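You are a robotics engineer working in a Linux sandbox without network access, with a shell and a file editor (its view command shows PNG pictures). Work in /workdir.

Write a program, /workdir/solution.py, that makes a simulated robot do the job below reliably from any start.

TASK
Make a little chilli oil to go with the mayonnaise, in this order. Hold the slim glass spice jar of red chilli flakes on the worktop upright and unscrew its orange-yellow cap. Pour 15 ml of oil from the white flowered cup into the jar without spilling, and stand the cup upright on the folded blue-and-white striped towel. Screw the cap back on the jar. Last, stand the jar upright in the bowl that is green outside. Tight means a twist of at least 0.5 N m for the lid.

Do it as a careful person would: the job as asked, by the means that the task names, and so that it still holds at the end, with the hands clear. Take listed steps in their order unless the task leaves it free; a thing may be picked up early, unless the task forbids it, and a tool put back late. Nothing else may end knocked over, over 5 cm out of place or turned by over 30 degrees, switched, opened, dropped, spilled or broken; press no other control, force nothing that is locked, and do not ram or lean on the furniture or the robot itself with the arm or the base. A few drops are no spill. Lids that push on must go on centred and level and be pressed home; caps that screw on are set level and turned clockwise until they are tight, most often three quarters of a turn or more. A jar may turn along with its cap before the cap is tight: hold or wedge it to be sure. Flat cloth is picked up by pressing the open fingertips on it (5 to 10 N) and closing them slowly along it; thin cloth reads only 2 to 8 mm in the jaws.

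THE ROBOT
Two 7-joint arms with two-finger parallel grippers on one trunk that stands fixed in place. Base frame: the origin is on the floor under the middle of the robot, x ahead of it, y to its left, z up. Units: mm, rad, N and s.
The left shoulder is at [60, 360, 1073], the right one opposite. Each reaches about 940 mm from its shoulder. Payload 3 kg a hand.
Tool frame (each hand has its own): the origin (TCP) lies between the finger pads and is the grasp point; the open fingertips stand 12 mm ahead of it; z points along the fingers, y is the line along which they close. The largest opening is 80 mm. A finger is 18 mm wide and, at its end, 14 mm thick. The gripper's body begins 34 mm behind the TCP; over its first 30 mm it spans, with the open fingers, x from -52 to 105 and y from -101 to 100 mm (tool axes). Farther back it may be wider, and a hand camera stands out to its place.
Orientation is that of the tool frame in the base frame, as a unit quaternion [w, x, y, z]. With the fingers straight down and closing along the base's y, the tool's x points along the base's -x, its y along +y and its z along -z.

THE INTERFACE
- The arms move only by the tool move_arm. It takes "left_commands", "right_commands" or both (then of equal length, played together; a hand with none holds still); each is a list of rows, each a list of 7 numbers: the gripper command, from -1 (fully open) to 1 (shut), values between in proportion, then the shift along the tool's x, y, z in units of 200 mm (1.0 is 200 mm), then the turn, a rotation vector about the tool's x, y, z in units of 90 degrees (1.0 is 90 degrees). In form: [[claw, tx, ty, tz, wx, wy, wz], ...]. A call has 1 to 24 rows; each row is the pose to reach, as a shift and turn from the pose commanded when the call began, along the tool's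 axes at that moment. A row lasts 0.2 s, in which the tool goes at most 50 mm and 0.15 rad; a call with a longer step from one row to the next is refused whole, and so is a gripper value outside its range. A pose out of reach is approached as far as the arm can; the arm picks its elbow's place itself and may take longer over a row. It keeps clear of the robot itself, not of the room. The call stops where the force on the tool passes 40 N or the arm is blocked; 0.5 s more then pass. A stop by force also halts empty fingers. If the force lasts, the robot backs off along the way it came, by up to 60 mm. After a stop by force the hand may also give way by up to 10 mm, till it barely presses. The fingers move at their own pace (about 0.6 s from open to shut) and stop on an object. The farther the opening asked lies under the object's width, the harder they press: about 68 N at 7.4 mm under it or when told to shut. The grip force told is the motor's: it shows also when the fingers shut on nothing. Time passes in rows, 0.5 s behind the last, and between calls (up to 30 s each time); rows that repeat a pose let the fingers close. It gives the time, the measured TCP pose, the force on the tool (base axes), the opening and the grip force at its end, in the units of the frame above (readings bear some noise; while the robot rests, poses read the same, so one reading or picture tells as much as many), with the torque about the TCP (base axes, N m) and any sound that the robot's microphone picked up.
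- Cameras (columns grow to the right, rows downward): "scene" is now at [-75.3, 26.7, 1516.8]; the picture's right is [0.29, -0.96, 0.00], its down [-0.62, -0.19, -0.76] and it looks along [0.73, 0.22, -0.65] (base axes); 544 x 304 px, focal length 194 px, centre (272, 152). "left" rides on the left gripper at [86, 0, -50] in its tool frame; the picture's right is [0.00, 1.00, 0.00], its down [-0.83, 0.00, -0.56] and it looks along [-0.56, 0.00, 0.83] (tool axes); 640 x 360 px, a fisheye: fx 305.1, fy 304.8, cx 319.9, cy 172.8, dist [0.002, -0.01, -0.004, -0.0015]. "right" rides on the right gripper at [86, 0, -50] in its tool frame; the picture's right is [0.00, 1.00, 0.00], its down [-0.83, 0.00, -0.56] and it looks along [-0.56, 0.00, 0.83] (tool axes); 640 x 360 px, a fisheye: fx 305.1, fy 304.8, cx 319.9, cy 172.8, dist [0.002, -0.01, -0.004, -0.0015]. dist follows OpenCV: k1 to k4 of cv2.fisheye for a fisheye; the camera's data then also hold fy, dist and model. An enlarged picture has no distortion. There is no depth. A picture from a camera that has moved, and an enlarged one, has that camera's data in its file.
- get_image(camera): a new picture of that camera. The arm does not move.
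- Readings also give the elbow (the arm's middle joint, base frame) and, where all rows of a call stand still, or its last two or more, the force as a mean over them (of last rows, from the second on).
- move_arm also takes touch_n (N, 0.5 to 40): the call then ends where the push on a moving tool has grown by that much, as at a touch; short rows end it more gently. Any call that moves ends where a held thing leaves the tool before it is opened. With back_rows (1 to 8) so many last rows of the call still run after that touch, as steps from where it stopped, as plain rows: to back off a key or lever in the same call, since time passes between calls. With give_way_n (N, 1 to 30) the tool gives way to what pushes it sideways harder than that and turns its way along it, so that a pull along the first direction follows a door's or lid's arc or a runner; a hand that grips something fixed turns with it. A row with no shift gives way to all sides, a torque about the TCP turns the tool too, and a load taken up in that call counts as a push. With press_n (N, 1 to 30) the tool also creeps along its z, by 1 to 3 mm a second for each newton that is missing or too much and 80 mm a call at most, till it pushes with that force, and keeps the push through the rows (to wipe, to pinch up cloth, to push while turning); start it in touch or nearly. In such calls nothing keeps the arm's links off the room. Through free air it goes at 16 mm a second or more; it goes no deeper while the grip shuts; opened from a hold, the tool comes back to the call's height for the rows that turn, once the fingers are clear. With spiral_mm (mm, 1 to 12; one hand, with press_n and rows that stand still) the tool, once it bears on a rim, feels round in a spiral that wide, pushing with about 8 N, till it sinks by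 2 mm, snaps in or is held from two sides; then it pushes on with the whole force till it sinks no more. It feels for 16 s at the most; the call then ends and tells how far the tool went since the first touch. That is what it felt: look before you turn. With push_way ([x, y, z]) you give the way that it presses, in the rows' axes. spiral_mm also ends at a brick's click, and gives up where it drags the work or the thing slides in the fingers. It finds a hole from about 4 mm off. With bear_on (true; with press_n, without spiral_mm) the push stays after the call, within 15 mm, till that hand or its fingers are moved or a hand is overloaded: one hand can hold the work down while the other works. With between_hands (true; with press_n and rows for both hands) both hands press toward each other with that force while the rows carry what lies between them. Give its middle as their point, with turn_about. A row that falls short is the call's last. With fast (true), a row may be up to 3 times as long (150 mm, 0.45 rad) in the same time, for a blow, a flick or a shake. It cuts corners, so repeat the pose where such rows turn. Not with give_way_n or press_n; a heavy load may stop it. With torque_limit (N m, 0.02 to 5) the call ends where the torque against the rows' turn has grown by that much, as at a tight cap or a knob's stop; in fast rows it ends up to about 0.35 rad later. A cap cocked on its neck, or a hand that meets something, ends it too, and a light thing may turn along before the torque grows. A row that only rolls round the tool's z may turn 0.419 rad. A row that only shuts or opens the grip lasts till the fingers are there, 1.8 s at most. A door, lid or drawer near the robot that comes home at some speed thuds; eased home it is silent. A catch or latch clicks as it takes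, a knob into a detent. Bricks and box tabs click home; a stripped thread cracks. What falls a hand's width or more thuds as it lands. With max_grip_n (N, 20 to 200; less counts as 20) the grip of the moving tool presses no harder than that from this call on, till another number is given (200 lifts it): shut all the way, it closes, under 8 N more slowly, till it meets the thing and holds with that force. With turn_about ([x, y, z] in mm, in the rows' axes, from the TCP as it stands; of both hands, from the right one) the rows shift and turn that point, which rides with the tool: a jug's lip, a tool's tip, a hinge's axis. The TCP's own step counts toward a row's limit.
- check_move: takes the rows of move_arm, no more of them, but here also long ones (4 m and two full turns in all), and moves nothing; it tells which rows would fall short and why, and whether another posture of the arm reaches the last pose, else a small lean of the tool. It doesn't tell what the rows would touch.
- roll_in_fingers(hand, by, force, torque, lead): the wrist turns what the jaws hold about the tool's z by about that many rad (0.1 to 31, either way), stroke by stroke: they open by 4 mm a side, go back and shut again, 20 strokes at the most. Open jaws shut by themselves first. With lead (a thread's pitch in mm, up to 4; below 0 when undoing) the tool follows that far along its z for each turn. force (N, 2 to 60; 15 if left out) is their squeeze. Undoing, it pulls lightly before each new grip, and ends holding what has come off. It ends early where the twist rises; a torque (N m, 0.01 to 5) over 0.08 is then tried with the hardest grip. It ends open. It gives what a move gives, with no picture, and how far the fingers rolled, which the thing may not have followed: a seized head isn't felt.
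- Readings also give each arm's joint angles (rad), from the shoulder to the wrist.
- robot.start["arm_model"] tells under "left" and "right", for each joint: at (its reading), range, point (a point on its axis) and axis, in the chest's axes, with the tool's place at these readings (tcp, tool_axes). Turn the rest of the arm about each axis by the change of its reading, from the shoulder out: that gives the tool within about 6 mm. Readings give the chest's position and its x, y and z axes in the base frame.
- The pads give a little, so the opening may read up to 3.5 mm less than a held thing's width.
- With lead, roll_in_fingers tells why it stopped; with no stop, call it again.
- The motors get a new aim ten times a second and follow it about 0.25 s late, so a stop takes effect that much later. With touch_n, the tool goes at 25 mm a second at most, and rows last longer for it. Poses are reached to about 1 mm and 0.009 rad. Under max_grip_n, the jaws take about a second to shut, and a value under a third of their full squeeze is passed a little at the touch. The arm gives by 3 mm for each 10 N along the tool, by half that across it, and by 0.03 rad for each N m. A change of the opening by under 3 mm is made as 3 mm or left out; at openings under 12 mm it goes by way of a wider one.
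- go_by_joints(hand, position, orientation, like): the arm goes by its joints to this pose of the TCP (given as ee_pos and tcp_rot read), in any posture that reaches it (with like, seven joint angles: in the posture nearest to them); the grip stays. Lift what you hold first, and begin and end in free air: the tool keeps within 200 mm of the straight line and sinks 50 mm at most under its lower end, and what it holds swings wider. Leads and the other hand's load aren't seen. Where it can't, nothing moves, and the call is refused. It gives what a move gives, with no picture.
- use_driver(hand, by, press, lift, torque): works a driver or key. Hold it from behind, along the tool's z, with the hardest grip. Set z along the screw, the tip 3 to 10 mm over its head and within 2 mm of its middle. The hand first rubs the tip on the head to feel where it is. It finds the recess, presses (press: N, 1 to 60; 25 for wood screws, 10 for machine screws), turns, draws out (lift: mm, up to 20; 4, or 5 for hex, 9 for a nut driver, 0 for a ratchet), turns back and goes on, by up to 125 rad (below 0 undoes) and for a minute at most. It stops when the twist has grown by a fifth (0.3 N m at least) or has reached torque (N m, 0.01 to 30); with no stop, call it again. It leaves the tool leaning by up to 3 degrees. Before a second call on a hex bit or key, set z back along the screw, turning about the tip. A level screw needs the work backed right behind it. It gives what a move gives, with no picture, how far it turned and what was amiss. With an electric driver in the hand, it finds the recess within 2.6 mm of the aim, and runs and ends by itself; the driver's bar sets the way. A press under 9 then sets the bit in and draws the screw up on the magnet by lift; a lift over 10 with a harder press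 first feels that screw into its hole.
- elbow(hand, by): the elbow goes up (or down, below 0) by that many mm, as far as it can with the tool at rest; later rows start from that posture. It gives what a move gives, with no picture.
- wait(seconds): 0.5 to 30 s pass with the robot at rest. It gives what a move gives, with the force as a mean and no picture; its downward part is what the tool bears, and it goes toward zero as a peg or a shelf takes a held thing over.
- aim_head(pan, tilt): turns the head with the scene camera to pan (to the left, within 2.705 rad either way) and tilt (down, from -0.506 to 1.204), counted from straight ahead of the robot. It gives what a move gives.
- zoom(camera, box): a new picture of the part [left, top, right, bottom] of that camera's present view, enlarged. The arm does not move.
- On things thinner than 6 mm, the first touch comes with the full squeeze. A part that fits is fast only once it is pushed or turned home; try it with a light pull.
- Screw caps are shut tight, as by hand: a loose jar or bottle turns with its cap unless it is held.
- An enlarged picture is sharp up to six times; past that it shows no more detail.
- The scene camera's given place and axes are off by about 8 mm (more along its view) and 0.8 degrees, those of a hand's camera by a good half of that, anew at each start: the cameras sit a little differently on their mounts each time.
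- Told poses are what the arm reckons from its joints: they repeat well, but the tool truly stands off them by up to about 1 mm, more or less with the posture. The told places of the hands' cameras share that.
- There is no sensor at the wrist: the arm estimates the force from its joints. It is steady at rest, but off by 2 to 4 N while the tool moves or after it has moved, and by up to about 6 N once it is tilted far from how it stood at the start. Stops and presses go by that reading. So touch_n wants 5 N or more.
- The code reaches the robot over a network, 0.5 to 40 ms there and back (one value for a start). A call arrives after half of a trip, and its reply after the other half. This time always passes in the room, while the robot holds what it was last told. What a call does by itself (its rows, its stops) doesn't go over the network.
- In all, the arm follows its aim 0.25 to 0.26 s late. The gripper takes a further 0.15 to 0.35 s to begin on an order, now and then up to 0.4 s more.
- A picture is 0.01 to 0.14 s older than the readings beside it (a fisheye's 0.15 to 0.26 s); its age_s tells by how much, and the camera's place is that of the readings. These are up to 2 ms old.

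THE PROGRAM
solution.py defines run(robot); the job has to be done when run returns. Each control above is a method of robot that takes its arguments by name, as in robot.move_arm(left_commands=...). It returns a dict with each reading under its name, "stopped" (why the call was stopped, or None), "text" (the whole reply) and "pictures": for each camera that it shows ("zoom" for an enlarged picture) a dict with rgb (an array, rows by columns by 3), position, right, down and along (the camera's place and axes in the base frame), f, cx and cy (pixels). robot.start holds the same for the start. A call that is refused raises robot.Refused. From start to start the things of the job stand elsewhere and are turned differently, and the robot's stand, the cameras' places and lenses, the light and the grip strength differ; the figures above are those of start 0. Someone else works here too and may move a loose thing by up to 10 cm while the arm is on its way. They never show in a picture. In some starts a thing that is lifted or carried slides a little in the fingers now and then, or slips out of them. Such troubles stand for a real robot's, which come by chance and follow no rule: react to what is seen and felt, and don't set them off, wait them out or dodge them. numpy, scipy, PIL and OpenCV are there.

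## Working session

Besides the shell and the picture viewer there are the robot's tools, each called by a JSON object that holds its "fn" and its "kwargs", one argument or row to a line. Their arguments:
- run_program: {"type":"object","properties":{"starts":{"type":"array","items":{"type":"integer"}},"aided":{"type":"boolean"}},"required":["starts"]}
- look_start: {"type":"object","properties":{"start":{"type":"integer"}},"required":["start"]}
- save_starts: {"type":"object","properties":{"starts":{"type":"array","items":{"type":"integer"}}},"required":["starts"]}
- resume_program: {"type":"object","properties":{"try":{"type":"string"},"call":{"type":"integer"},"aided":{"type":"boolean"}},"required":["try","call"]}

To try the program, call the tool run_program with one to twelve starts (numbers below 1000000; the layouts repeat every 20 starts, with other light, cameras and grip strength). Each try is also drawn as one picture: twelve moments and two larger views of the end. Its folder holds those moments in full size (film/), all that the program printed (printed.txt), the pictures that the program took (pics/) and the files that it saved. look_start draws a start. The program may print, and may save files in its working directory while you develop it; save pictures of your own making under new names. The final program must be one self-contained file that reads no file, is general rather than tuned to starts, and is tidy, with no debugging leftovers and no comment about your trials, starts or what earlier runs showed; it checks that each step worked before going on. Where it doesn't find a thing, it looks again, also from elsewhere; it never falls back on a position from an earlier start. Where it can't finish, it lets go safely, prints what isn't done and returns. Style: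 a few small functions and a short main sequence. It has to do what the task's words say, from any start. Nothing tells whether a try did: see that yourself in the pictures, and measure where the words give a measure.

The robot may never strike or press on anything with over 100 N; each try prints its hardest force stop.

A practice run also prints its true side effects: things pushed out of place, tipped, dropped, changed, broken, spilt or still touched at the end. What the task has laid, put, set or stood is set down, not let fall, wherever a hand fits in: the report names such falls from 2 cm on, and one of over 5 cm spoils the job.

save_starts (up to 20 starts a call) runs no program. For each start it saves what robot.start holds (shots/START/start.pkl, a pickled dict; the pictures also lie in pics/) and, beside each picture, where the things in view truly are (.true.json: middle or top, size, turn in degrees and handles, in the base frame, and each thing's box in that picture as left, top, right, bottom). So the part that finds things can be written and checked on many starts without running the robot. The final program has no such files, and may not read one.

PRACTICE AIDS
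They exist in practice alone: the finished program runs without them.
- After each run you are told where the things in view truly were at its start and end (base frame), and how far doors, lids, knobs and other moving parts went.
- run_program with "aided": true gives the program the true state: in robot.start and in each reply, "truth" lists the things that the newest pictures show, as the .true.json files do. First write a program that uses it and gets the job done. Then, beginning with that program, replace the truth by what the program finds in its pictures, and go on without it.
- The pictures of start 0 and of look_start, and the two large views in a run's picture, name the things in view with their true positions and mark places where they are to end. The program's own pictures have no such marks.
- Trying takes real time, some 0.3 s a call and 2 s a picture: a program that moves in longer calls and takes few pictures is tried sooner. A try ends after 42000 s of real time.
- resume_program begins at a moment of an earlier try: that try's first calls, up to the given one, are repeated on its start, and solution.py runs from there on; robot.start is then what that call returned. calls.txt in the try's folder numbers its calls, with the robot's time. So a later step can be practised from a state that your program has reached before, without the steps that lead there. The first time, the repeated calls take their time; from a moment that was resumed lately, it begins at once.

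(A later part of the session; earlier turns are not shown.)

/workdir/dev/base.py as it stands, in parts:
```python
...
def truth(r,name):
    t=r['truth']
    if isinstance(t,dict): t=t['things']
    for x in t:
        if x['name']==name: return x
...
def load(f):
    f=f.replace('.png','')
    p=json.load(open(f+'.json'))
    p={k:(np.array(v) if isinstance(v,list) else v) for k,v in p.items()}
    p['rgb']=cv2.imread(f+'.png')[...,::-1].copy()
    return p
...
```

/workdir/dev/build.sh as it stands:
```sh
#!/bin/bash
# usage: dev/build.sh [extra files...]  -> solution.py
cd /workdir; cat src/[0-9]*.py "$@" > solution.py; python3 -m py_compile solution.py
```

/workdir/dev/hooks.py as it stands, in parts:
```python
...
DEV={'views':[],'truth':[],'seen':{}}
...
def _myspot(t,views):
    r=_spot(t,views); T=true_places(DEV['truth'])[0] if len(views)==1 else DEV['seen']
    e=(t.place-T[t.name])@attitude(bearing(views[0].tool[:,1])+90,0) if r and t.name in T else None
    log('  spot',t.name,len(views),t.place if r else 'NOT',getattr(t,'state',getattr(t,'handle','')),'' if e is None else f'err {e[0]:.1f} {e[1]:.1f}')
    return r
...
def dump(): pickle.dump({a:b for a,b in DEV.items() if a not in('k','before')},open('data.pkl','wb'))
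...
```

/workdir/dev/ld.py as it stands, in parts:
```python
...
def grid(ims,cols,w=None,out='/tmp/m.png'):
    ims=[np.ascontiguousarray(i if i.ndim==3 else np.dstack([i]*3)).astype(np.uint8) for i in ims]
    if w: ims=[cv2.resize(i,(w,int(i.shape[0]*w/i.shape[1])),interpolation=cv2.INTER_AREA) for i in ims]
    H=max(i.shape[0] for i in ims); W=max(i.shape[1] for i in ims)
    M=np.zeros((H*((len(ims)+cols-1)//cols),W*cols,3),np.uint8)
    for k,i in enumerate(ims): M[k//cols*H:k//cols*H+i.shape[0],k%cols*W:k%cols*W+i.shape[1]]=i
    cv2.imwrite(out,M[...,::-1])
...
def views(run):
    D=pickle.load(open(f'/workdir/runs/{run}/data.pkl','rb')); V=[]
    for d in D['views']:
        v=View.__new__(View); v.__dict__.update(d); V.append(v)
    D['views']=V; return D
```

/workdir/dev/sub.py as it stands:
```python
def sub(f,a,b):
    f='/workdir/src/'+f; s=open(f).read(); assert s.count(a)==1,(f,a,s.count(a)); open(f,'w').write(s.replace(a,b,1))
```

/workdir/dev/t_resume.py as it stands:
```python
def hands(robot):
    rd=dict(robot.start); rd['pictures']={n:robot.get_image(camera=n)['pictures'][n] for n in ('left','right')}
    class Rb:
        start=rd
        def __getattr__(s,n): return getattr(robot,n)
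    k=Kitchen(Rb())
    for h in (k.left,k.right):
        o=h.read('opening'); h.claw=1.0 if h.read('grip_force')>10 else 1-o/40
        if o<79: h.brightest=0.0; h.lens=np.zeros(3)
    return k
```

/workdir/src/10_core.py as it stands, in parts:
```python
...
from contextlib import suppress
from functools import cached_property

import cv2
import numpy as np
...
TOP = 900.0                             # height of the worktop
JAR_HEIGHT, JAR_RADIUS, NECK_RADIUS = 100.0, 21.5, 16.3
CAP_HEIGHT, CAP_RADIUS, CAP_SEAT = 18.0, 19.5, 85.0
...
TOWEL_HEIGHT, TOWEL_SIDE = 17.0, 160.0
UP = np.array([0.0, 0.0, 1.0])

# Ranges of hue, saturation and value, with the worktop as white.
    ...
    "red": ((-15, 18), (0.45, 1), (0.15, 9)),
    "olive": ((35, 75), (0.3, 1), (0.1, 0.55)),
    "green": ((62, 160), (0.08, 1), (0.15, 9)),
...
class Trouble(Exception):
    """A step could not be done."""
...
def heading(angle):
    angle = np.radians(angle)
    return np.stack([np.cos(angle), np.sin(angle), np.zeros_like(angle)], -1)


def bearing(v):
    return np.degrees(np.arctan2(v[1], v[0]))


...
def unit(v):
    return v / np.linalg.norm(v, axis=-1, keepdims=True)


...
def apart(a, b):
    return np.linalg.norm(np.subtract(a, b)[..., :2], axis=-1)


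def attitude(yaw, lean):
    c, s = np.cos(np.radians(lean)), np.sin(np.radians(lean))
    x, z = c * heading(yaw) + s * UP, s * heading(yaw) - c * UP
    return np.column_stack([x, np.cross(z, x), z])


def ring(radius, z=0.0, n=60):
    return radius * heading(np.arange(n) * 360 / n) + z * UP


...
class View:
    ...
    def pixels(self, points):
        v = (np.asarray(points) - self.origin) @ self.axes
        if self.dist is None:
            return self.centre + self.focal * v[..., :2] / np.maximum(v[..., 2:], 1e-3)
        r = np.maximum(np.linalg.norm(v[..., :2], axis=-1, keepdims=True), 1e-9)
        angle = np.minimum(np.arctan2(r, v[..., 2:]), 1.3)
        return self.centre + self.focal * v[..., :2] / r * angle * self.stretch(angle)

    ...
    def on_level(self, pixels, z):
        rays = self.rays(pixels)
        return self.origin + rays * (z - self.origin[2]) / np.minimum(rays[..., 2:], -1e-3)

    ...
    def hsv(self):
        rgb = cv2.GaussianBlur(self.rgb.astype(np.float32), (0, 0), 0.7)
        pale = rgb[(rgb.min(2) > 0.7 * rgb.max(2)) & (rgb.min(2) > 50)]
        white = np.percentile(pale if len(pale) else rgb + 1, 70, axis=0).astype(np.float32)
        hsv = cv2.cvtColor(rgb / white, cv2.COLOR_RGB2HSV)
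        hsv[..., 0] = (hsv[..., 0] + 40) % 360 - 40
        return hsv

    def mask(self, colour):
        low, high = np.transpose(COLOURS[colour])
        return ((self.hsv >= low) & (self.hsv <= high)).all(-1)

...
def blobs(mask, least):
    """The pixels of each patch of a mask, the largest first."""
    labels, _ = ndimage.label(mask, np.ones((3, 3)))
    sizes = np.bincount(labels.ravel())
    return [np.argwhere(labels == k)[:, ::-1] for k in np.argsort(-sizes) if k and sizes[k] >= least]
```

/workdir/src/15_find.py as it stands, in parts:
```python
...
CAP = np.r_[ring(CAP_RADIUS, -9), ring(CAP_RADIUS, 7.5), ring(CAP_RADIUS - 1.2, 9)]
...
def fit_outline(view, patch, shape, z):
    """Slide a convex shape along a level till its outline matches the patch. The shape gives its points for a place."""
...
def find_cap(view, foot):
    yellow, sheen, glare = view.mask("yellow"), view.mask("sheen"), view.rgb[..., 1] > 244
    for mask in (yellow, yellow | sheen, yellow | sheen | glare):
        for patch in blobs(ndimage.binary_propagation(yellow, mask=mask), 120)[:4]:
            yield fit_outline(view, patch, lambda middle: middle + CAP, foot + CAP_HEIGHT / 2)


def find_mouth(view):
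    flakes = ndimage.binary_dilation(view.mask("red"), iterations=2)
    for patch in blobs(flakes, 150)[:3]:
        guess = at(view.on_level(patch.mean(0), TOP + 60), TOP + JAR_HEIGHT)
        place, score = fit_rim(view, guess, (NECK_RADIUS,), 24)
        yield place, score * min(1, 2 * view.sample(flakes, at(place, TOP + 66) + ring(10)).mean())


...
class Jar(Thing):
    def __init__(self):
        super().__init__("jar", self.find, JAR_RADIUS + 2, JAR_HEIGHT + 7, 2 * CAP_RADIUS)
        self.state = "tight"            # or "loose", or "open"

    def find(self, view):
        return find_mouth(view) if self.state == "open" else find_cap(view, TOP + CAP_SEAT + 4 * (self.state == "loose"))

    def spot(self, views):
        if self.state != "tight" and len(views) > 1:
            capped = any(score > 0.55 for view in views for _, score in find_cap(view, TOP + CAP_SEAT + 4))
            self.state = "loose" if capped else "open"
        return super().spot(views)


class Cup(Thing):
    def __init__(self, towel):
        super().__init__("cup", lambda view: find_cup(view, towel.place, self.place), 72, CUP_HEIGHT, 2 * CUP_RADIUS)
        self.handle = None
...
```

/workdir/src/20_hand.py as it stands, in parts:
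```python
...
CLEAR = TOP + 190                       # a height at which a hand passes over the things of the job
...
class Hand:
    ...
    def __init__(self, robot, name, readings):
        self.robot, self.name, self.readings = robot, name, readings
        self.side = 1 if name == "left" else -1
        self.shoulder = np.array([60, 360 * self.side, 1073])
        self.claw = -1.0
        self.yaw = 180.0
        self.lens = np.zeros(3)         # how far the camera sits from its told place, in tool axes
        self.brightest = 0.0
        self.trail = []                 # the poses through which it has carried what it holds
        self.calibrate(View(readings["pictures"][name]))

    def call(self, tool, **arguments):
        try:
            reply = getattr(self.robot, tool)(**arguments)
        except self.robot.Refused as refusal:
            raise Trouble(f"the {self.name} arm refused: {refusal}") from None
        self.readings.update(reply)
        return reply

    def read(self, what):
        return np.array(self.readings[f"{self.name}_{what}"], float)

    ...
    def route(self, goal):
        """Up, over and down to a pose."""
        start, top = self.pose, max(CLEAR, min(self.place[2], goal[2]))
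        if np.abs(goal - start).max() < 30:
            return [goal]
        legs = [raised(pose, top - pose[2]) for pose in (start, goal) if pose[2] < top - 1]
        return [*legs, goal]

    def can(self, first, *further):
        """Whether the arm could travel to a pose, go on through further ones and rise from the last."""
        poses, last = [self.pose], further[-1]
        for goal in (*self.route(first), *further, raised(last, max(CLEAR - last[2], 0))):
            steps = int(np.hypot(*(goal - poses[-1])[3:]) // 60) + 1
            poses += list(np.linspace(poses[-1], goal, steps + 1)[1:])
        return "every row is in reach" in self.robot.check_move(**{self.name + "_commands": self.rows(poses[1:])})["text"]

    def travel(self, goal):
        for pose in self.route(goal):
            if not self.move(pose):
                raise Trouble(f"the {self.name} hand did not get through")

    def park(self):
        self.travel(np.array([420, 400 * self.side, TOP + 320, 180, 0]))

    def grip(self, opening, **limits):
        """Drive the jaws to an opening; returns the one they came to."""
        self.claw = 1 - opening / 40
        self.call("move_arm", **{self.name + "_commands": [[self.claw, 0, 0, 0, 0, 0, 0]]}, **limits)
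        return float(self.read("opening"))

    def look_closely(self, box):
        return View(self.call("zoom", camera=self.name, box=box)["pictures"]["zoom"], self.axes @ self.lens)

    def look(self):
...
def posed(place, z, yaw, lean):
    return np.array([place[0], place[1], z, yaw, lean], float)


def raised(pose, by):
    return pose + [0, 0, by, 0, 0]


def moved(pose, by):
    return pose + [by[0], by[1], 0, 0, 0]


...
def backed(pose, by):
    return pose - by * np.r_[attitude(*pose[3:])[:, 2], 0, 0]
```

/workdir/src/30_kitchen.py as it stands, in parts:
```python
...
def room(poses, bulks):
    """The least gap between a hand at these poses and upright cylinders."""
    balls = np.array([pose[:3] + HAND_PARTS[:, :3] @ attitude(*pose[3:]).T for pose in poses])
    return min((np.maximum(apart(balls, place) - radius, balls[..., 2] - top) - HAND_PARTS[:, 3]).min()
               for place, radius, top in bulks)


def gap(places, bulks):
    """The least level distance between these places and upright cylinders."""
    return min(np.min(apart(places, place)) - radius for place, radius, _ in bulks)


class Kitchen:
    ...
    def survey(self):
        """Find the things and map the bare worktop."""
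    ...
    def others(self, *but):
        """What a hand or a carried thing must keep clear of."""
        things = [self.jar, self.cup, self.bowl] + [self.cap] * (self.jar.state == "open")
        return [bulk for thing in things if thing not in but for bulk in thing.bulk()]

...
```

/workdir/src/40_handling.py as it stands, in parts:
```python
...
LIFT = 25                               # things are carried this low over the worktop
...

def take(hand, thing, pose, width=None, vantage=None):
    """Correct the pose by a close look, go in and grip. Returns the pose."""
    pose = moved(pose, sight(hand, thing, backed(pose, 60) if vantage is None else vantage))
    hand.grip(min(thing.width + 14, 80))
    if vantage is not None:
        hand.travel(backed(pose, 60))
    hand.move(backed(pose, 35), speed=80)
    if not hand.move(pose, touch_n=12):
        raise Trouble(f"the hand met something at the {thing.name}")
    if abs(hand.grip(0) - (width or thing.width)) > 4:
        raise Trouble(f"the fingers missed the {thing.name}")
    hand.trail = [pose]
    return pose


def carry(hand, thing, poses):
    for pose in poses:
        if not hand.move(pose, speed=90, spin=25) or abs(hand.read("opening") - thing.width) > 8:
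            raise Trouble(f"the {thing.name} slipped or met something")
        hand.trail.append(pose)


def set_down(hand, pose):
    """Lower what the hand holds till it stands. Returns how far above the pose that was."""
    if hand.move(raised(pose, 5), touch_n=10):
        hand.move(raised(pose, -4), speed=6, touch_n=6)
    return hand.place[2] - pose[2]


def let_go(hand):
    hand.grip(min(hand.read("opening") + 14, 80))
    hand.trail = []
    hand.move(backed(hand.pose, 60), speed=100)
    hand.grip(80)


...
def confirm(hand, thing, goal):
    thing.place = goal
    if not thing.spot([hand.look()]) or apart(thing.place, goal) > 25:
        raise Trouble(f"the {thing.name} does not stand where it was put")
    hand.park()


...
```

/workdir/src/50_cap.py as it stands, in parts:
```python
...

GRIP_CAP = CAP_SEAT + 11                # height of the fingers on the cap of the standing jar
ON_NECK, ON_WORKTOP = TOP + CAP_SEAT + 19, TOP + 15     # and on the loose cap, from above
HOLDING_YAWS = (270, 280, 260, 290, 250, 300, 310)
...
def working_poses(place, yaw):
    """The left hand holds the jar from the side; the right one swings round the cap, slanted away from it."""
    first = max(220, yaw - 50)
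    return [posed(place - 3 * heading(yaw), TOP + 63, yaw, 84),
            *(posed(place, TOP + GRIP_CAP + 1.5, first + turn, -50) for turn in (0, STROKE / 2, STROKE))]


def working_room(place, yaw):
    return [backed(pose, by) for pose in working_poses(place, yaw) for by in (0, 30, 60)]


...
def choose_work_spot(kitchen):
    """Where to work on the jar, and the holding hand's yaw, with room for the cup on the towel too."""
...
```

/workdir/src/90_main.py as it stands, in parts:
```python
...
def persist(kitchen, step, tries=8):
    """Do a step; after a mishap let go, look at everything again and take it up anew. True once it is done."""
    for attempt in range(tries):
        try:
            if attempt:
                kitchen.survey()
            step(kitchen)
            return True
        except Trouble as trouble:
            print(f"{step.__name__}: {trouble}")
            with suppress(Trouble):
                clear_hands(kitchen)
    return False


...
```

```bash
cd /workdir && cat > /tmp/a.py <<'E'
exec(open('dev/ld.py').read())
V=views('025_start118')['views']
ims=[]
for i in (10,11,17,14):
    v=V[i]; c=np.array([734,34,921.5]); 
    P=c+heading(np.array(57.))*np.array([[25],[30],[80],[84],[88]])+[0,0,18]
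    u=v.pixels(P).round().astype(int)
    print(i,[v.hsv[y,x].round(2) for x,y in u],[v.rgb[y,x] for x,y in u][2])
    x,y=u[1]; sl=np.s_[max(y-50,0):y+50,max(x-60,0):x+80]
    m=v.rgb.copy(); m[v.mask('red')]=(0,255,0); m[v.mask('yellow')]=(0,0,255)
    ims+=[cv2.resize(v.rgb[sl],None,fx=3,fy=3),cv2.resize(m[sl],None,fx=3,fy=3)]
grid(ims,4)
E
python3 /tmp/a.py
```

```text
10 [array([4.91, 0.61, 0.69], dtype=float32), array([4.81, 0.63, 0.69], dtype=float32), array([110.3 ,   0.01,   1.04], dtype=float32), array([22.06,  0.06,  0.95], dtype=float32), array([10.96,  0.16,  0.91], dtype=float32)] [216 209 212]
11 [array([5.15, 0.49, 0.81], dtype=float32), array([4.44, 0.48, 0.77], dtype=float32), array([9.46, 0.12, 1.04], dtype=float32), array([5.18, 0.45, 0.77], dtype=float32), array([6.24, 0.47, 0.52], dtype=float32)] [218 176 168]Traceback (most recent call last):
  File "/tmp/a.py", line 8, in <module>
    print(i,[v.hsv[y,x].round(2) for x,y in u],[v.rgb[y,x] for x,y in u][2])
             ~~~~~^^^^^
IndexError: index 377 is out of bounds for axis 0 with size 360
```

```bash
cd /workdir && sed -i 's/for i in (10,11,17,14)/for i in (10,11,12,14)/; s/    print(i,\[v.hsv.*//' /tmp/a.py && python3 /tmp/a.py && echo ok
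```

```text
ok
```

View /tmp/m.png

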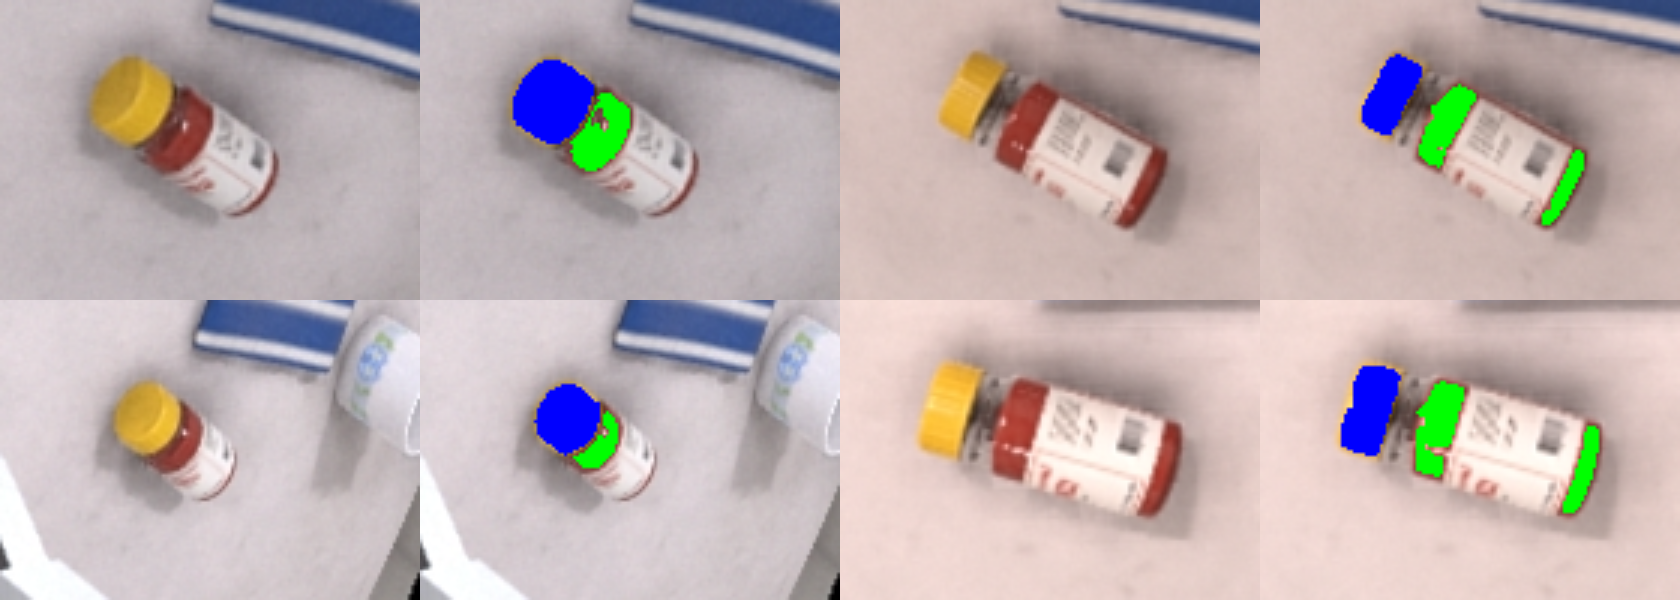

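```bash
cd /workdir && cat > /tmp/e.py <<'E'
exec(open('dev/sub.py').read())
sub('10_core.py','''    "olive":''','''    "reddish": ((-15, 18), (0.28, 1), (0.15, 9)),
    "olive":''')
sub('10_core.py','''np.linalg.norm(np.subtract(a, b)[..., :2], axis=-1)''','''np.linalg.norm(np.asarray(a)[..., :2] - np.asarray(b)[..., :2], axis=-1)''')
sub('10_core.py','''from functools import cached_property
''','''from functools import cached_property
from itertools import product
''')
sub('15_find.py','''def find_mouth(view):''','''def find_fallen_jar(view):
    """Its place is where the fingers hold it, followed by the bearing of its cap."""
    red = np.concatenate([np.empty((0, 2)), *blobs(view.mask("reddish"), 25)])
    flakes = view.on_level(red, TOP + JAR_RADIUS)
    outline = np.r_[CAP + (CAP_SEAT + 9) * UP, ring(JAR_RADIUS - 1, 72), ring(JAR_RADIUS - 1, 4)] - GRIP_JAR * UP
    for patch in blobs(view.mask("yellow"), 120)[:4]:
        cap = view.on_level(patch.mean(0), TOP + JAR_RADIUS)
        near = apart(flakes, cap) < JAR_HEIGHT + 15
        for way in bearing(cap - flakes[near].mean(0)) + np.arange(-12, 13, 3) if near.sum() > 100 else ():
            lying = outline @ attitude(way, 90).T
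            place, score = fit_outline(view, np.r_[patch, red[near]], lambda middle: middle + lying, cap[2])
            yield np.r_[place, way], score


def find_mouth(view):''')
sub('15_find.py','''        self.state = "tight"            # or "loose", or "open"

    def find(self, view):
        return find_mouth(view) if self.state == "open" else find_cap(view, TOP + CAP_SEAT + 4 * (self.state == "loose"))

    def spot(self, views):
        if self.state != "tight" and len(views) > 1:
            capped = any(score > 0.55 for view in views for _, score in find_cap(view, TOP + CAP_SEAT + 4))
            self.state = "loose" if capped else "open"
        return super().spot(views)
''','''        self.state = "tight"

    def find(self, view):
        return {"tight": find_cap(view, TOP + CAP_SEAT), "loose": find_cap(view, TOP + CAP_SEAT + 4),
                "open": find_mouth(view), "fallen": find_fallen_jar(view)}[self.state]

    def spot(self, views):
        """Pictures from several places also tell the jar's state."""
        if len(views) > 1:
            likely, other = ("tight", "fallen") if self.state in ("tight", "fallen") else ("loose", "open")
            self.state = likely
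            if not super().spot(views):
                self.state = other
        return super().spot(views)
''')
sub('10_core.py','''UP = np.array([0.0, 0.0, 1.0])
''','''GRIP_JAR, GRIP_CAP = 63.0, CAP_SEAT + 11        # heights of the fingers on the jar and on its cap
UP = np.array([0.0, 0.0, 1.0])
''')
sub('50_cap.py','''GRIP_CAP = CAP_SEAT + 11                # height of the fingers on the cap of the standing jar
ON_NECK, ON_WORKTOP = TOP + CAP_SEAT + 19, TOP + 15     # and on the loose cap, from above''','''ON_NECK, ON_WORKTOP = TOP + CAP_SEAT + 19, TOP + 15     # heights of the fingers on the loose cap''')
sub('50_cap.py','TOP + 63, yaw, 84','TOP + GRIP_JAR, yaw, 84')
sub('40_handling.py','''def take(hand, thing, pose, width=None, vantage=None):''','''def take(hand, thing, pose, width=None, vantage=None, play=14):''')
sub('40_handling.py','''    hand.grip(min(thing.width + 14, 80))
    if vantage''','''    hand.grip(min(thing.width + play, 80))
    if vantage''')
sub('40_handling.py','speed=90, spin=25','speed=60, spin=25')
open('src/40_handling.py','a').write('''def stand_jar_up(kitchen):
    """The left hand takes the fallen jar from above, brings it to the work spot and swings it upright."""
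    hand, jar, bulks = kitchen.left, kitchen.jar, kitchen.others(kitchen.jar)
    hold = kitchen.work_poses[0]
    for askew, lean in product((0, 30, -30), (-6, -20)):
        start = posed(jar.place, TOP + JAR_RADIUS, (jar.place[3] + askew + 45) % 360 - 45, lean)
        lying, end = posed(hold, start[2], hold[3], lean), posed(hold, hold[2], hold[3], lean + 90)
        lift = LIFT + JAR_HEIGHT * (gap(np.linspace(start, lying, 16), bulks) < GRIP_JAR + 10)
        poses = [raised(pose, lift) for pose in (start, lying, end)]
        above = posed(jar.place[:3] - 50 * heading(start[3]), CLEAR - 40, start[3], lean)
        if room([start], bulks) > 3 and hand.can(above, backed(start, 60), start, *poses, end):
            off = take(hand, jar, start, width=2 * JAR_RADIUS - 1, vantage=above, play=36) - start
            carry(hand, jar, [poses[0] + off, *poses[1:]])
            set_down(hand, end)
            let_go(hand)
            jar.state = "tight"
            return confirm(hand, jar, end[:3])
    raise Trouble("the fallen jar is out of reach")


''')
sub('90_main.py','''                kitchen.survey()
''','''                kitchen.survey()
                if kitchen.jar.state == "fallen":
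                    stand_jar_up(kitchen)
''')
sub('20_hand.py','''        """Whether the arm could travel to a pose, go on through further ones and rise from the last."""
        poses, last = [self.pose], further[-1]
        for goal in (*self.route(first), *further, raised(last, max(CLEAR - last[2], 0))):
''','''        """Whether the arm could, with reach to spare, travel to a pose, go on through further ones and rise."""
        poses, last = [self.pose], further[-1]
        for goal in (*self.route(first), *further, raised(last, max(CLEAR - last[2], 0))):
            goal = moved(goal, 10 * unit(goal[:3] - self.shoulder))
''')
sub('20_hand.py','''    def park(self):
        self.travel(np.array([420, 400 * self.side, TOP + 320, 180, 0]))
''','''    def park(self):
        """Withdraw; an arm that has stuck fast in free air is brought back by its joints."""
        home = np.array([420, 400 * self.side, TOP + 320, 180, 0])
        try:
            self.travel(home)
        except Trouble:
            if self.place[2] < CLEAR - 20:
                raise
            self.call("go_by_joints", hand=self.name, position=home[:3].tolist(), orientation=[0, 0, 1, 0],
                      like=self.posture)
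            self.yaw = 180.0
''')
sub('20_hand.py','''        self.yaw = 180.0
        self.lens''','''        self.yaw = 180.0
        self.posture = self.read("joint angles").tolist()
        self.lens''')
E
python3 /tmp/e.py && tail -c 300 src/40_handling.py | cat -A | tail -5; grep -n -B4 "^def stand_jar_up" src/40_handling.py; cat > /tmp/a.py <<'E'
exec(open('dev/ld.py').read())
for run,idx in (('025_start118',[2,3,7,10,11,12,13,14,15,16,17,18]),):
    V=views(run)['views']
    for i in idx:
        v=V[i]; v.__dict__.pop('hsv',None); r=list(find_fallen_jar(v))
        b=max(r,key=lambda x:x[1]) if r else None
        print(run,i,v.hand,b and (b[0],round(b[1],2)),'truth',np.array([734,34,0])+31*heading(np.array(57.)))
import os
worst=[]
for d in sorted(glob.glob('runs/02[45]_start*')):
    V=views(os.path.basename(d))['views'][:4]
    worst.append(max([s for v in V for p,s in find_fallen_jar(v) if 280<p[0]<1050],default=-9))
print(np.round(worst,2))
print(pickle.load(open(glob.glob('shots/*/start.pkl')[0],'rb')).keys())
E
python3 /tmp/a.py
```

```text
            jar.state = "tight"$
            return confirm(hand, jar, end[:3])$
    raise Trouble("the fallen jar is out of reach")$
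$
$
108-    confirm(hand, thing, goal)
109-    return end[3] - start[3]
110-
111-
112:def stand_jar_up(kitchen):
025_start118 2 right (array([896.32, 208.43, 921.5 ,  39.51]), np.float64(0.43)) truth [750.88  60.     0.  ]
025_start118 3 left (array([889.01, 140.31, 921.5 , -11.08]), np.float64(0.3)) truth [750.88  60.     0.  ]
025_start118 7 left (array([909.01, 135.84, 921.5 , -14.3 ]), np.float64(-0.73)) truth [750.88  60.     0.  ]
025_start118 10 right (array([ 738.04,   43.08,  921.5 , -122.39]), np.float64(-2.87)) truth [750.88  60.     0.  ]
025_start118 11 left (array([ 749.15,   58.94,  921.5 , -122.82]), np.float64(0.74)) truth [750.88  60.     0.  ]
025_start118 12 right (array([ 739.04,   46.16,  921.5 , -119.16]), np.float64(-1.76)) truth [750.88  60.     0.  ]
025_start118 13 left (array([ 750.  ,   58.23,  921.5 , -122.82]), np.float64(0.8)) truth [750.88  60.     0.  ]
025_start118 14 left (array([ 749.33,   59.3 ,  921.5 , -122.84]), np.float64(0.76)) truth [750.88  60.     0.  ]
025_start118 15 left None truth [750.88  60.     0.  ]
025_start118 16 left (array([ 747.14,   57.72,  921.5 , -124.  ]), np.float64(0.74)) truth [750.88  60.     0.  ]
025_start118 17 right (array([ 737.34,   43.16,  921.5 , -131.05]), np.float64(-3.32)) truth [750.88  60.     0.  ]
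025_start118 18 right None truth [750.88  60.     0.  ]
[ 0.41  0.27  0.6   0.35  0.6   0.42  0.58  0.2   0.31 -0.04  0.41  0.27  0.58  0.43  0.4  -0.65  0.2   0.33  0.41 -0.1   0.46  0.21]
dict_keys(['stopped', 'text', 'clock', 'left_ee_pos', 'left_tcp_rot', 'left_wrist_force', 'left_moment', 'left_opening', 'left_grip_force', 'left_joint angles', 'left_elbow', 'right_ee_pos', 'right_tcp_rot', 'right_wrist_force', 'right_moment', 'right_opening', 'right_grip_force', 'right_joint angles', 'right_elbow', 'chest position', 'chest axes', 'head pan, tilt', 'pictures', 'arm_model'])
```

```bash
cd /workdir && cat > /tmp/e.py <<'E'
exec(open('dev/sub.py').read())
sub('15_find.py','''        if len(views) > 1:
            likely, other''','''        if len(views) > 1 and self.place is not None:
            likely, other''')
E
python3 /tmp/e.py && cat > dev/t_fallen.py <<'E'
def lay(k,place,yaw):
    h=k.left; hold=k.work_poses[0]
    p=take(h,k.jar,hold,width=42)
    lying=posed(p,TOP+JAR_RADIUS,p[3],-6); end=posed(place,TOP+JAR_RADIUS,yaw,-6)
    carry(h,k.jar,[raised(p,25),raised(lying,25),raised(end,25)]); set_down(h,end); let_go(h); k.park()
def run(robot):
    k=hands(robot); DEV['step']='fallen'
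    try:
        k.park(); k.jar.place=np.array([800.,150,994])
        for job in (None,((700,20),20),((640,-130),110),((760,-20),280)):
            if job: lay(k,*job)
            k.survey(); print(k.jar.state,k.jar.place,DEV['seen'].get('jar'),DEV['seen'].get('cap'))
            if k.work_poses is None:
                place,yaw=choose_work_spot(k); k.work_poses=working_room(place,yaw); print('work',place,yaw)
            stand_jar_up(k); print('stood',k.jar.place,DEV['seen'].get('jar'),DEV['seen'].get('jar_rot'),k.left.readings['clock'])
    except Exception as e:
        print('CRASH',repr(e),[(f.name,f.lineno) for f in traceback.extract_tb(e.__traceback__)][1:])
    dump()
E
bash dev/build.sh dev/hooks.py dev/t_resume.py dev/t_fallen.py; ls runs | tail -2
```

```text
025_start134
025_start136
```

{"fn": "resume_program", "kwargs": {
  "try": "025_start118",
  "call": 82,
  "aided": true
}}

```text
start 118: the program ran to its end; ended at 95 s after 14 calls; force stops 0; side effects: chilli flakes jar tipped; picture: runs/026_start118/film.png
truly, at the start (base frame, mm): chilli flakes jar middle [844.0, 154.0, 950.0], turned 64.0 degrees; flowered cup middle [724.0, -108.0, 943.0], turned 173.0 degrees; folded tea towel middle [645.0, 170.0, 908.0], turned 167.0 degrees; dip bowl top [699.0, -494.0, 908.0], turned -126.0 degrees; lid middle [844.0, 154.0, 994.0], turned 64.0 degrees
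truly, at the end (base frame, mm): chilli flakes jar middle [758.0, 71.0, 922.0], turned 147.0 degrees; flowered cup middle [745.0, 306.0, 943.0], turned -25.0 degrees; folded tea towel middle [645.0, 170.0, 908.0], turned 167.0 degrees; dip bowl top [699.0, -494.0, 908.0], turned -126.0 degrees; green bowl middle [699.0, -494.0, 934.0], turned -126.0 degrees
truly, parts that move: kitchen scale tare button slides from 0 (shut) to 2 (open) mm: -0 at the start, -0 to -0 on the way, -0 at the end; top drawer slides from 0 (shut) to 475 (open) mm: 0 at the start, 0 to 0 on the way, 0 at the end; socket switch turns from -9 (shut) to 9 (open) degrees: 9 at the start, 9 to 9 on the way, 9 at the end; blender turbo key slides from 0 (shut) to 2 (open) mm: -0 at the start, -0 to -0 on the way, -0 at the end; second drawer slides from 0 (shut) to 475 (open) mm: 0 at the start, 0 to 0 on the way, 0 at the end; kettle switch turns from 0 (shut) to 14 (open) degrees: 0 at the start, 0 to 0 on the way, 0 at the end; kettle lid turns from 0 (shut) to 82 (open) degrees: -0 at the start, -0 to -0 on the way, -0 at the end
CRASH ValueError('operands could not be broadcast together with shapes (4,) (3,) ') [('survey', 582), ('spot', 346), ('_myspot', 1184)]
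```

```bash
cd /workdir && sed -i 's/e=(t.place-T\[t.name\])@/e=(t.place[:3]-T[t.name])@/' dev/hooks.py && bash dev/build.sh dev/hooks.py dev/t_resume.py dev/t_fallen.py
```

```text
(no output)
```

{"fn": "resume_program", "kwargs": {
  "try": "025_start118",
  "call": 82,
  "aided": true
}}

```text
start 118: the program ran to its end; ended at 98 s after 22 calls; force stops 0; side effects: chilli flakes jar tipped; picture: runs/027_start118/film.png
truly, at the start (base frame, mm): chilli flakes jar middle [844.0, 154.0, 950.0], turned 64.0 degrees; flowered cup middle [724.0, -108.0, 943.0], turned 173.0 degrees; folded tea towel middle [645.0, 170.0, 908.0], turned 167.0 degrees; dip bowl top [699.0, -494.0, 908.0], turned -126.0 degrees; lid middle [844.0, 154.0, 994.0], turned 64.0 degrees
truly, at the end (base frame, mm): chilli flakes jar middle [758.0, 71.0, 922.0], turned 147.0 degrees; flowered cup middle [745.0, 306.0, 943.0], turned -25.0 degrees; folded tea towel middle [645.0, 170.0, 908.0], turned 167.0 degrees; dip bowl top [699.0, -494.0, 908.0], turned -126.0 degrees; green bowl middle [699.0, -494.0, 934.0], turned -126.0 degrees
fallen [ 749.3   59.5  921.5 -122.9] [758.  71. 922.] [734.  34. 922.]
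work [600. -60. 900.] 300
CRASH Trouble('the fallen jar is out of reach') [('stand_jar_up', 749)]
```

```bash
cd /workdir && cat > /tmp/e.py <<'E'
exec(open('dev/sub.py').read())
sub('40_handling.py','posed(hold, start[2], hold[3], lean), posed','posed(hold, start[2], 230, lean), posed')
E
python3 /tmp/e.py && sed -i 's/lying=posed(p,TOP+JAR_RADIUS,p\[3\],-6)/lying=posed(p,TOP+JAR_RADIUS,230,-6)/; s/((760,-20),280)/((740,40),270)/' dev/t_fallen.py && bash dev/build.sh dev/hooks.py dev/t_resume.py dev/t_fallen.py
```

```text
(no output)
```

{"fn": "resume_program", "kwargs": {
  "try": "025_start118",
  "call": 82,
  "aided": true
}}

```text
start 118: the program ran to its end; ended at 104 s after 20 calls; force stops 0; side effects: chilli flakes jar tipped; picture: runs/028_start118/film.png
truly, at the start (base frame, mm): chilli flakes jar middle [844.0, 154.0, 950.0], turned 64.0 degrees; flowered cup middle [724.0, -108.0, 943.0], turned 173.0 degrees; folded tea towel middle [645.0, 170.0, 908.0], turned 167.0 degrees; dip bowl top [699.0, -494.0, 908.0], turned -126.0 degrees; lid middle [844.0, 154.0, 994.0], turned 64.0 degrees
truly, at the end (base frame, mm): chilli flakes jar middle [758.0, 71.0, 922.0], turned 147.0 degrees; flowered cup middle [745.0, 306.0, 943.0], turned -25.0 degrees; folded tea towel middle [645.0, 170.0, 908.0], turned 167.0 degrees; dip bowl top [699.0, -494.0, 908.0], turned -126.0 degrees; lid middle [734.0, 34.0, 922.0], turned 147.0 degrees; kitchen scale tare button middle [984.0, 55.0, 919.0], slid to -0.0 (shut 0.0, open 2.0); kitchen scale middle [1070.0, 110.0, 909.0], turned -90.0 degrees; blender plug middle [1120.0, -90.0, 952.0], turned -90.0 degrees; green bowl middle [699.0, -494.0, 934.0], turned -126.0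 degrees
truly, parts that move: kitchen scale tare button slides from 0 (shut) to 2 (open) mm: -0 at the start, -0 to -0 on the way, -0 at the end; kettle switch turns from 0 (shut) to 14 (open) degrees: 0 at the start, 0 to 0 on the way, 0 at the end
fallen [ 749.9   58.3  921.5 -123.1] [758.  71. 922.] [734.  34. 922.]
work [600. -60. 900.] 300
CRASH Trouble('the jar is not where it was') [('stand_jar_up', 743), ('take', 641), ('sight', 633)]
```

```bash
cd /workdir && cat > /tmp/a.py <<'E'
exec(open('dev/ld.py').read())
V=views('028_start118')['views']
v=V[-1]; print(len(V),v.tcp,[(p,round(s,2)) for p,s in find_fallen_jar(v)])
m=v.rgb.copy(); m[v.mask('reddish')]=(0,255,0); m[v.mask('yellow')]=(0,0,255)
grid([v.rgb,m],2)
E
python3 /tmp/a.py
```

```text
5 [ 776.5  100.7 1050.3] []
```

View /tmp/m.png

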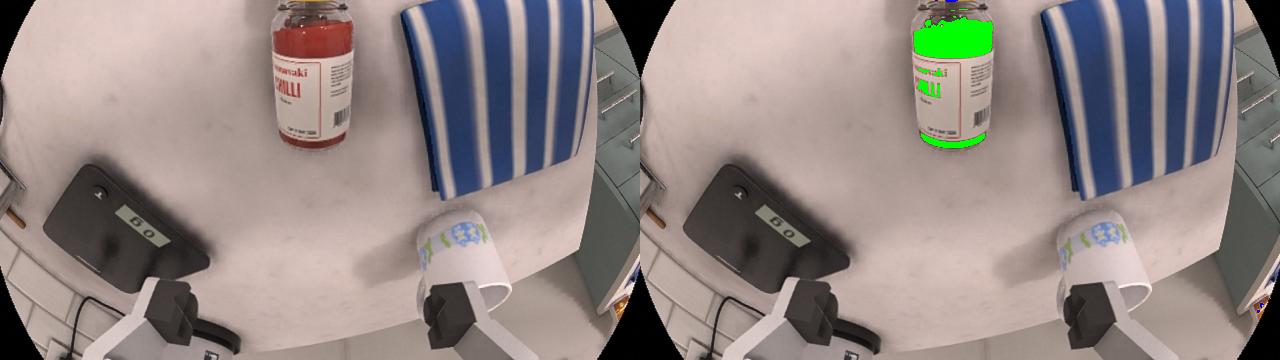

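```bash
cd /workdir && cat > /tmp/e.py <<'E'
exec(open('dev/sub.py').read())
sub('40_handling.py','''        above = posed(jar.place[:3] - 50 * heading(start[3]), CLEAR - 40, start[3], lean)
        if room([start], bulks) > 3 and hand.can(above, backed(start, 60), start, *poses, end):
            off = take(hand, jar, start, width=2 * JAR_RADIUS - 1, vantage=above, play=36) - start
''','''        if room([start], bulks) > 3 and hand.can(backed(start, 120), start, *poses, end):
            off = take(hand, jar, start, width=2 * JAR_RADIUS - 1, vantage=backed(start, 120), play=36) - start
''')
E
python3 /tmp/e.py && bash dev/build.sh dev/hooks.py dev/t_resume.py dev/t_fallen.py
```

```text
(no output)
```

{"fn": "resume_program", "kwargs": {
  "try": "025_start118",
  "call": 82,
  "aided": true
}}

```text
start 118: the program ran to its end; ended at 442 s after 190 calls; force stops 0; side effects: chilli flakes jar tipped; chilli flakes jar is still touched; picture: runs/029_start118/film.png
truly, at the start (base frame, mm): chilli flakes jar middle [844.0, 154.0, 950.0], turned 64.0 degrees; flowered cup middle [724.0, -108.0, 943.0], turned 173.0 degrees; folded tea towel middle [645.0, 170.0, 908.0], turned 167.0 degrees; dip bowl top [699.0, -494.0, 908.0], turned -126.0 degrees; lid middle [844.0, 154.0, 994.0], turned 64.0 degrees
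truly, at the end (base frame, mm): chilli flakes jar middle [740.0, 49.0, 921.0], turned 179.0 degrees; flowered cup middle [745.0, 306.0, 943.0], turned -25.0 degrees; folded tea towel middle [646.0, 170.0, 908.0], turned 167.0 degrees; dip bowl top [699.0, -494.0, 908.0], turned -126.0 degrees; lid middle [739.0, 5.0, 921.0], turned 179.0 degrees; kitchen scale tare button middle [984.0, 55.0, 919.0], slid to -0.0 (shut 0.0, open 2.0); kitchen scale middle [1070.0, 110.0, 909.0], turned -90.0 degrees; blender plug middle [1120.0, -90.0, 952.0], turned -90.0 degrees; top drawer middle [779.0, -335.0, 780.0], slid to 0.0 (shut 0.0, open 475.0); green bowl middle [699.0, -494.0, 934.0], turned -126.0 degrees; socket switch middle [1141.0, -157.0, 952.0], turned to 9.0 degrees (shut -9.0, open 9.0)
truly, parts that move: kitchen scale tare button slides from 0 (shut) to 2 (open) mm: -0 at the start, -0 to -0 on the way, -0 at the end; top drawer slides from 0 (shut) to 475 (open) mm: 0 at the start, 0 to 0 on the way, 0 at the end; socket switch turns from -9 (shut) to 9 (open) degrees: 9 at the start, 9 to 9 on the way, 9 at the end; second drawer slides from 0 (shut) to 475 (open) mm: 0 at the start, 0 to 0 on the way, 0 at the end
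fallen [ 749.3   58.9  921.5 -123. ] [758.  71. 922.] [734.  34. 922.]
work [600. -60. 900.] 300
stood [597.3 -57.6 994. ] [598. -56. 950.] (167.0, 0) 141.9
fallen [698.7  20.4 921.5  20.3] [689.  15. 922.] [731.  31. 922.]
stood [597.7 -57.3 994. ] [598. -56. 950.] (165.0, 0) 260.0
fallen [ 639.4 -130.9  921.5  111.9] [ 645. -142.  921.] [ 630. -100.  921.]
stood [597.9 -57.4 994. ] [598. -55. 950.] (166.0, 0) 366.3
fallen [735.7  37.8 921.5 -91.3] [740.  53. 921.] [740.   8. 921.]
CRASH Trouble('the jar slipped or met something') [('stand_jar_up', 743), ('carry', 657)]
```

```bash
cd /workdir; tail -14 runs/029_start118/log.txt | sed 's/persist\///g; s/  */ /g' | cut -c1-420
```

```text
 spot cup 4 [735. 292.5 985. ] 20.0 err 2.4 -3.6
 spot bowl 4 [ 696.9 -490.7 968. ] err 2.1 3.3
428.0 l sight/travel/_sounds [ 735.6 25.7 1090.1 268.6 -6.1] op 79.4 F [ 0.2 -0.1 0. ] Mz -0.07 
429.3 l sight/travel/_sounds [ 735.1 24.9 1041.3 268.5 -6. ] op 79.4 F [-0.8 0.1 -0.3] Mz 0.03 
 view 25 {'cap': array([740., 8., 921.]), 'cap_rot': (-180.0, 91), 'jar': array([740., 53., 921.]), 'jar_rot': (-180.0, 91), 'cup': array([737.4, 296.1, 943. ])}
 spot jar 1 [739.1 38.6 921.5 -90.3] fallen err 14.4 0.6
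430.4 l stand_jar_up/take/grip/_sounds [ 735.1 24.9 1041.4 268.5 -6. ] op 75.5 F [-0.8 0.1 -0.2] Mz 0.03 
431.7 l take/travel/_sounds [ 735.9 25. 1089.4 268.6 -6.1] op 75.5 F [ 0.1 0.2 -0.3] Mz -0.03 
432.8 l take/travel/_sounds [ 738.5 32.2 1090.3 268.6 -6.1] op 75.5 F [-0.5 0.9 -0.8] Mz -0.08 
434.6 l take/travel/_sounds [739.5 32.4 980.7 269. -6. ] op 75.5 F [-1.3 -0.1 -0.1] Mz 0.03 
435.9 l stand_jar_up/take/_sounds [739.2 34.5 956.6 268.9 -6. ] op 75.5 F [0.5 0.2 0.3] Mz 0.04 
438.2 l stand_jar_up/take/_sounds [738.8 39.1 921.6 268.5 -6. ] op 75.5 F [ 0.3 -0.4 -0.9] Mz 0.01 {'touch_n': 12} 
440.0 l stand_jar_up/take/grip/_sounds [738.7 39.1 921.7 268.5 -6.1] op 41.3 F [ 0. -0.1 -0.8] Mz 0.02 
441.8 l stand_jar_up/carry/_sounds [739.5 38.6 948.1 269. -5.8] op 31.4 F [1.1 0.9 0. ] Mz -0.09 STOP stopped in row 6 (left hand): the held thing left the tool; the commanded pose is now the measured one ['stopped in row 6 (left hand): the held thing left the tool; the commanded pose is now the measured one']
```

```bash
cd /workdir && cat > /tmp/e.py <<'E'
exec(open('dev/sub.py').read())
sub('40_handling.py','''            raise Trouble(f"the {thing.name} slipped or met something")''','''            hand.call("wait", seconds=1)        # empty fingers then read as shut
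            raise Trouble(f"the {thing.name} slipped or met something")''')
E
python3 /tmp/e.py && sed -i 's/for job in .*/for job in (None,):/; s/k=hands(robot); DEV/k=hands(robot); k.left.posture=[0.056, -0.525, 0.08, 2.011, 0.04, 1.655, 0.129]; DEV/' dev/t_fallen.py && bash dev/build.sh dev/hooks.py dev/t_resume.py dev/t_fallen.py
```

```text
(no output)
```

{"fn": "resume_program", "kwargs": {
  "try": "025_start120",
  "call": 63,
  "aided": true
}}

```text
start 120: the program ran to its end; ended at 91 s after 20 calls; force stops 0; side effects: chilli flakes jar tipped; picture: runs/030_start120/film.png
truly, at the start (base frame, mm): chilli flakes jar middle [907.0, 316.0, 950.0], turned 56.0 degrees; flowered cup middle [587.0, -34.0, 943.0], turned 12.0 degrees; folded tea towel middle [704.0, 458.0, 908.0], turned 158.0 degrees; dip bowl top [692.0, -241.0, 908.0], turned -164.0 degrees; green bowl middle [692.0, -241.0, 934.0], turned -164.0 degrees
truly, at the end (base frame, mm): chilli flakes jar middle [869.0, 228.0, 922.0], turned -177.0 degrees; flowered cup middle [744.0, 259.0, 943.0], turned 22.0 degrees; folded tea towel middle [704.0, 458.0, 908.0], turned 158.0 degrees; dip bowl top [692.0, -241.0, 908.0], turned -164.0 degrees; green bowl middle [692.0, -241.0, 934.0], turned -164.0 degrees
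truly, parts that move: top drawer slides from 0 (shut) to 475 (open) mm: 0 at the start, 0 to 0 on the way, 0 at the end; kettle switch turns from 0 (shut) to 14 (open) degrees: 0 at the start, 0 to 0 on the way, 0 at the end; kettle lid turns from 0 (shut) to 82 (open) degrees: -0 at the start, -0 to -0 on the way, -0 at the end; kitchen scale tare button slides from 0 (shut) to 2 (open) mm: -0 at the start, -0 to -0 on the way, -0 at the end
fallen [869.2 217.4 921.5 -87.8] [869. 228. 922.] [871. 184. 922.]
work [600.  40. 900.] 280
CRASH Trouble('the fallen jar is out of reach') [('stand_jar_up', 749)]
```

```bash
cd /workdir && cat > /tmp/a.py <<'E'
exec(open('dev/ld.py').read())
V=views('025_start100')['views']
I=[i for i,v in enumerate(V) if v.step=='pour_oil']
print([(i,V[i].hand[0],V[i].tag) for i in I][:14])
tk=[i for i in I if V[i].tag=='take']
print([(i,V[i].tcp.round(0),V[i].truth.get('cup'),V[i].truth.get('handle')) for i in tk[:4]])
grid([V[i].rgb for i in (tk[0],tk[1],tk[0]+3,tk[0]+4)],2)
E
python3 /tmp/a.py; grep -n "spot cup" runs/025_start100/log.txt | head -24
```

```text
[(24, 'l', 'take'), (25, 'r', 'persist'), (26, 'l', 'persist'), (27, 'r', 'persist'), (28, 'l', 'persist'), (29, 'l', 'take'), (30, 'r', 'persist'), (31, 'l', 'persist'), (32, 'r', 'persist'), (33, 'l', 'persist'), (34, 'l', 'take'), (35, 'r', 'persist'), (36, 'l', 'persist'), (37, 'r', 'persist')]
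[(24, array([ 755.,  299., 1016.]), array([740.58, 257.38, 943.  ]), 91.5), (29, array([ 725.,  220., 1016.]), array([740.58, 257.38, 943.  ]), 91.5), (34, array([ 742.,  259., 1032.]), array([740.58, 257.38, 943.  ]), 91.5), (39, array([ 743.,  260., 1032.]), array([740.58, 257.38, 943.  ]), 91.5)]
15:  spot cup 4 [586.7 -47.3 985. ] None err 0.2 -0.8
21:  spot cup 1 [587.3 -44.3 985. ] 66.0 err 2.1 0.7
46:  spot cup 4 [581.  -49.3 985. ] 66.0 err 1.3 -0.8
80:  spot cup 4 [581.1 -49.1 985. ] 70.0 err 1.2 -0.6
85:  spot cup 1 [582.2 -45.5 985. ] 70.0 err 3.0 0.4
98:  spot cup 1 [741.3 260.3 985. ] 70.0 err 2.2 2.1
199:  spot cup 1 NOT 90.0 
216:  spot cup 4 [742.  258.2 985. ] 90.0 err -1.5 0.8
221:  spot cup 1 NOT 266.0 
238:  spot cup 4 [742.3 259.2 985. ] 266.0 err -1.7 1.9
243:  spot cup 1 NOT 18.0 
260:  spot cup 4 [742.6 259.4 985. ] 18.0 err -2.0 2.1
265:  spot cup 1 NOT 18.0 
282:  spot cup 4 [742.6 258.5 985. ] 18.0 err -2.0 1.1
287:  spot cup 1 NOT 18.0 
304:  spot cup 4 [741.7 257.2 985. ] 18.0 err -1.1 -0.2
309:  spot cup 1 NOT 276.0 
326:  spot cup 4 [742.2 259.1 985. ] 276.0 err -1.6 1.7
331:  spot cup 1 NOT 16.0 
348:  spot cup 4 [742.5 259.3 985. ] 16.0 err -1.9 1.9
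353:  spot cup 1 NOT 18.0 
```

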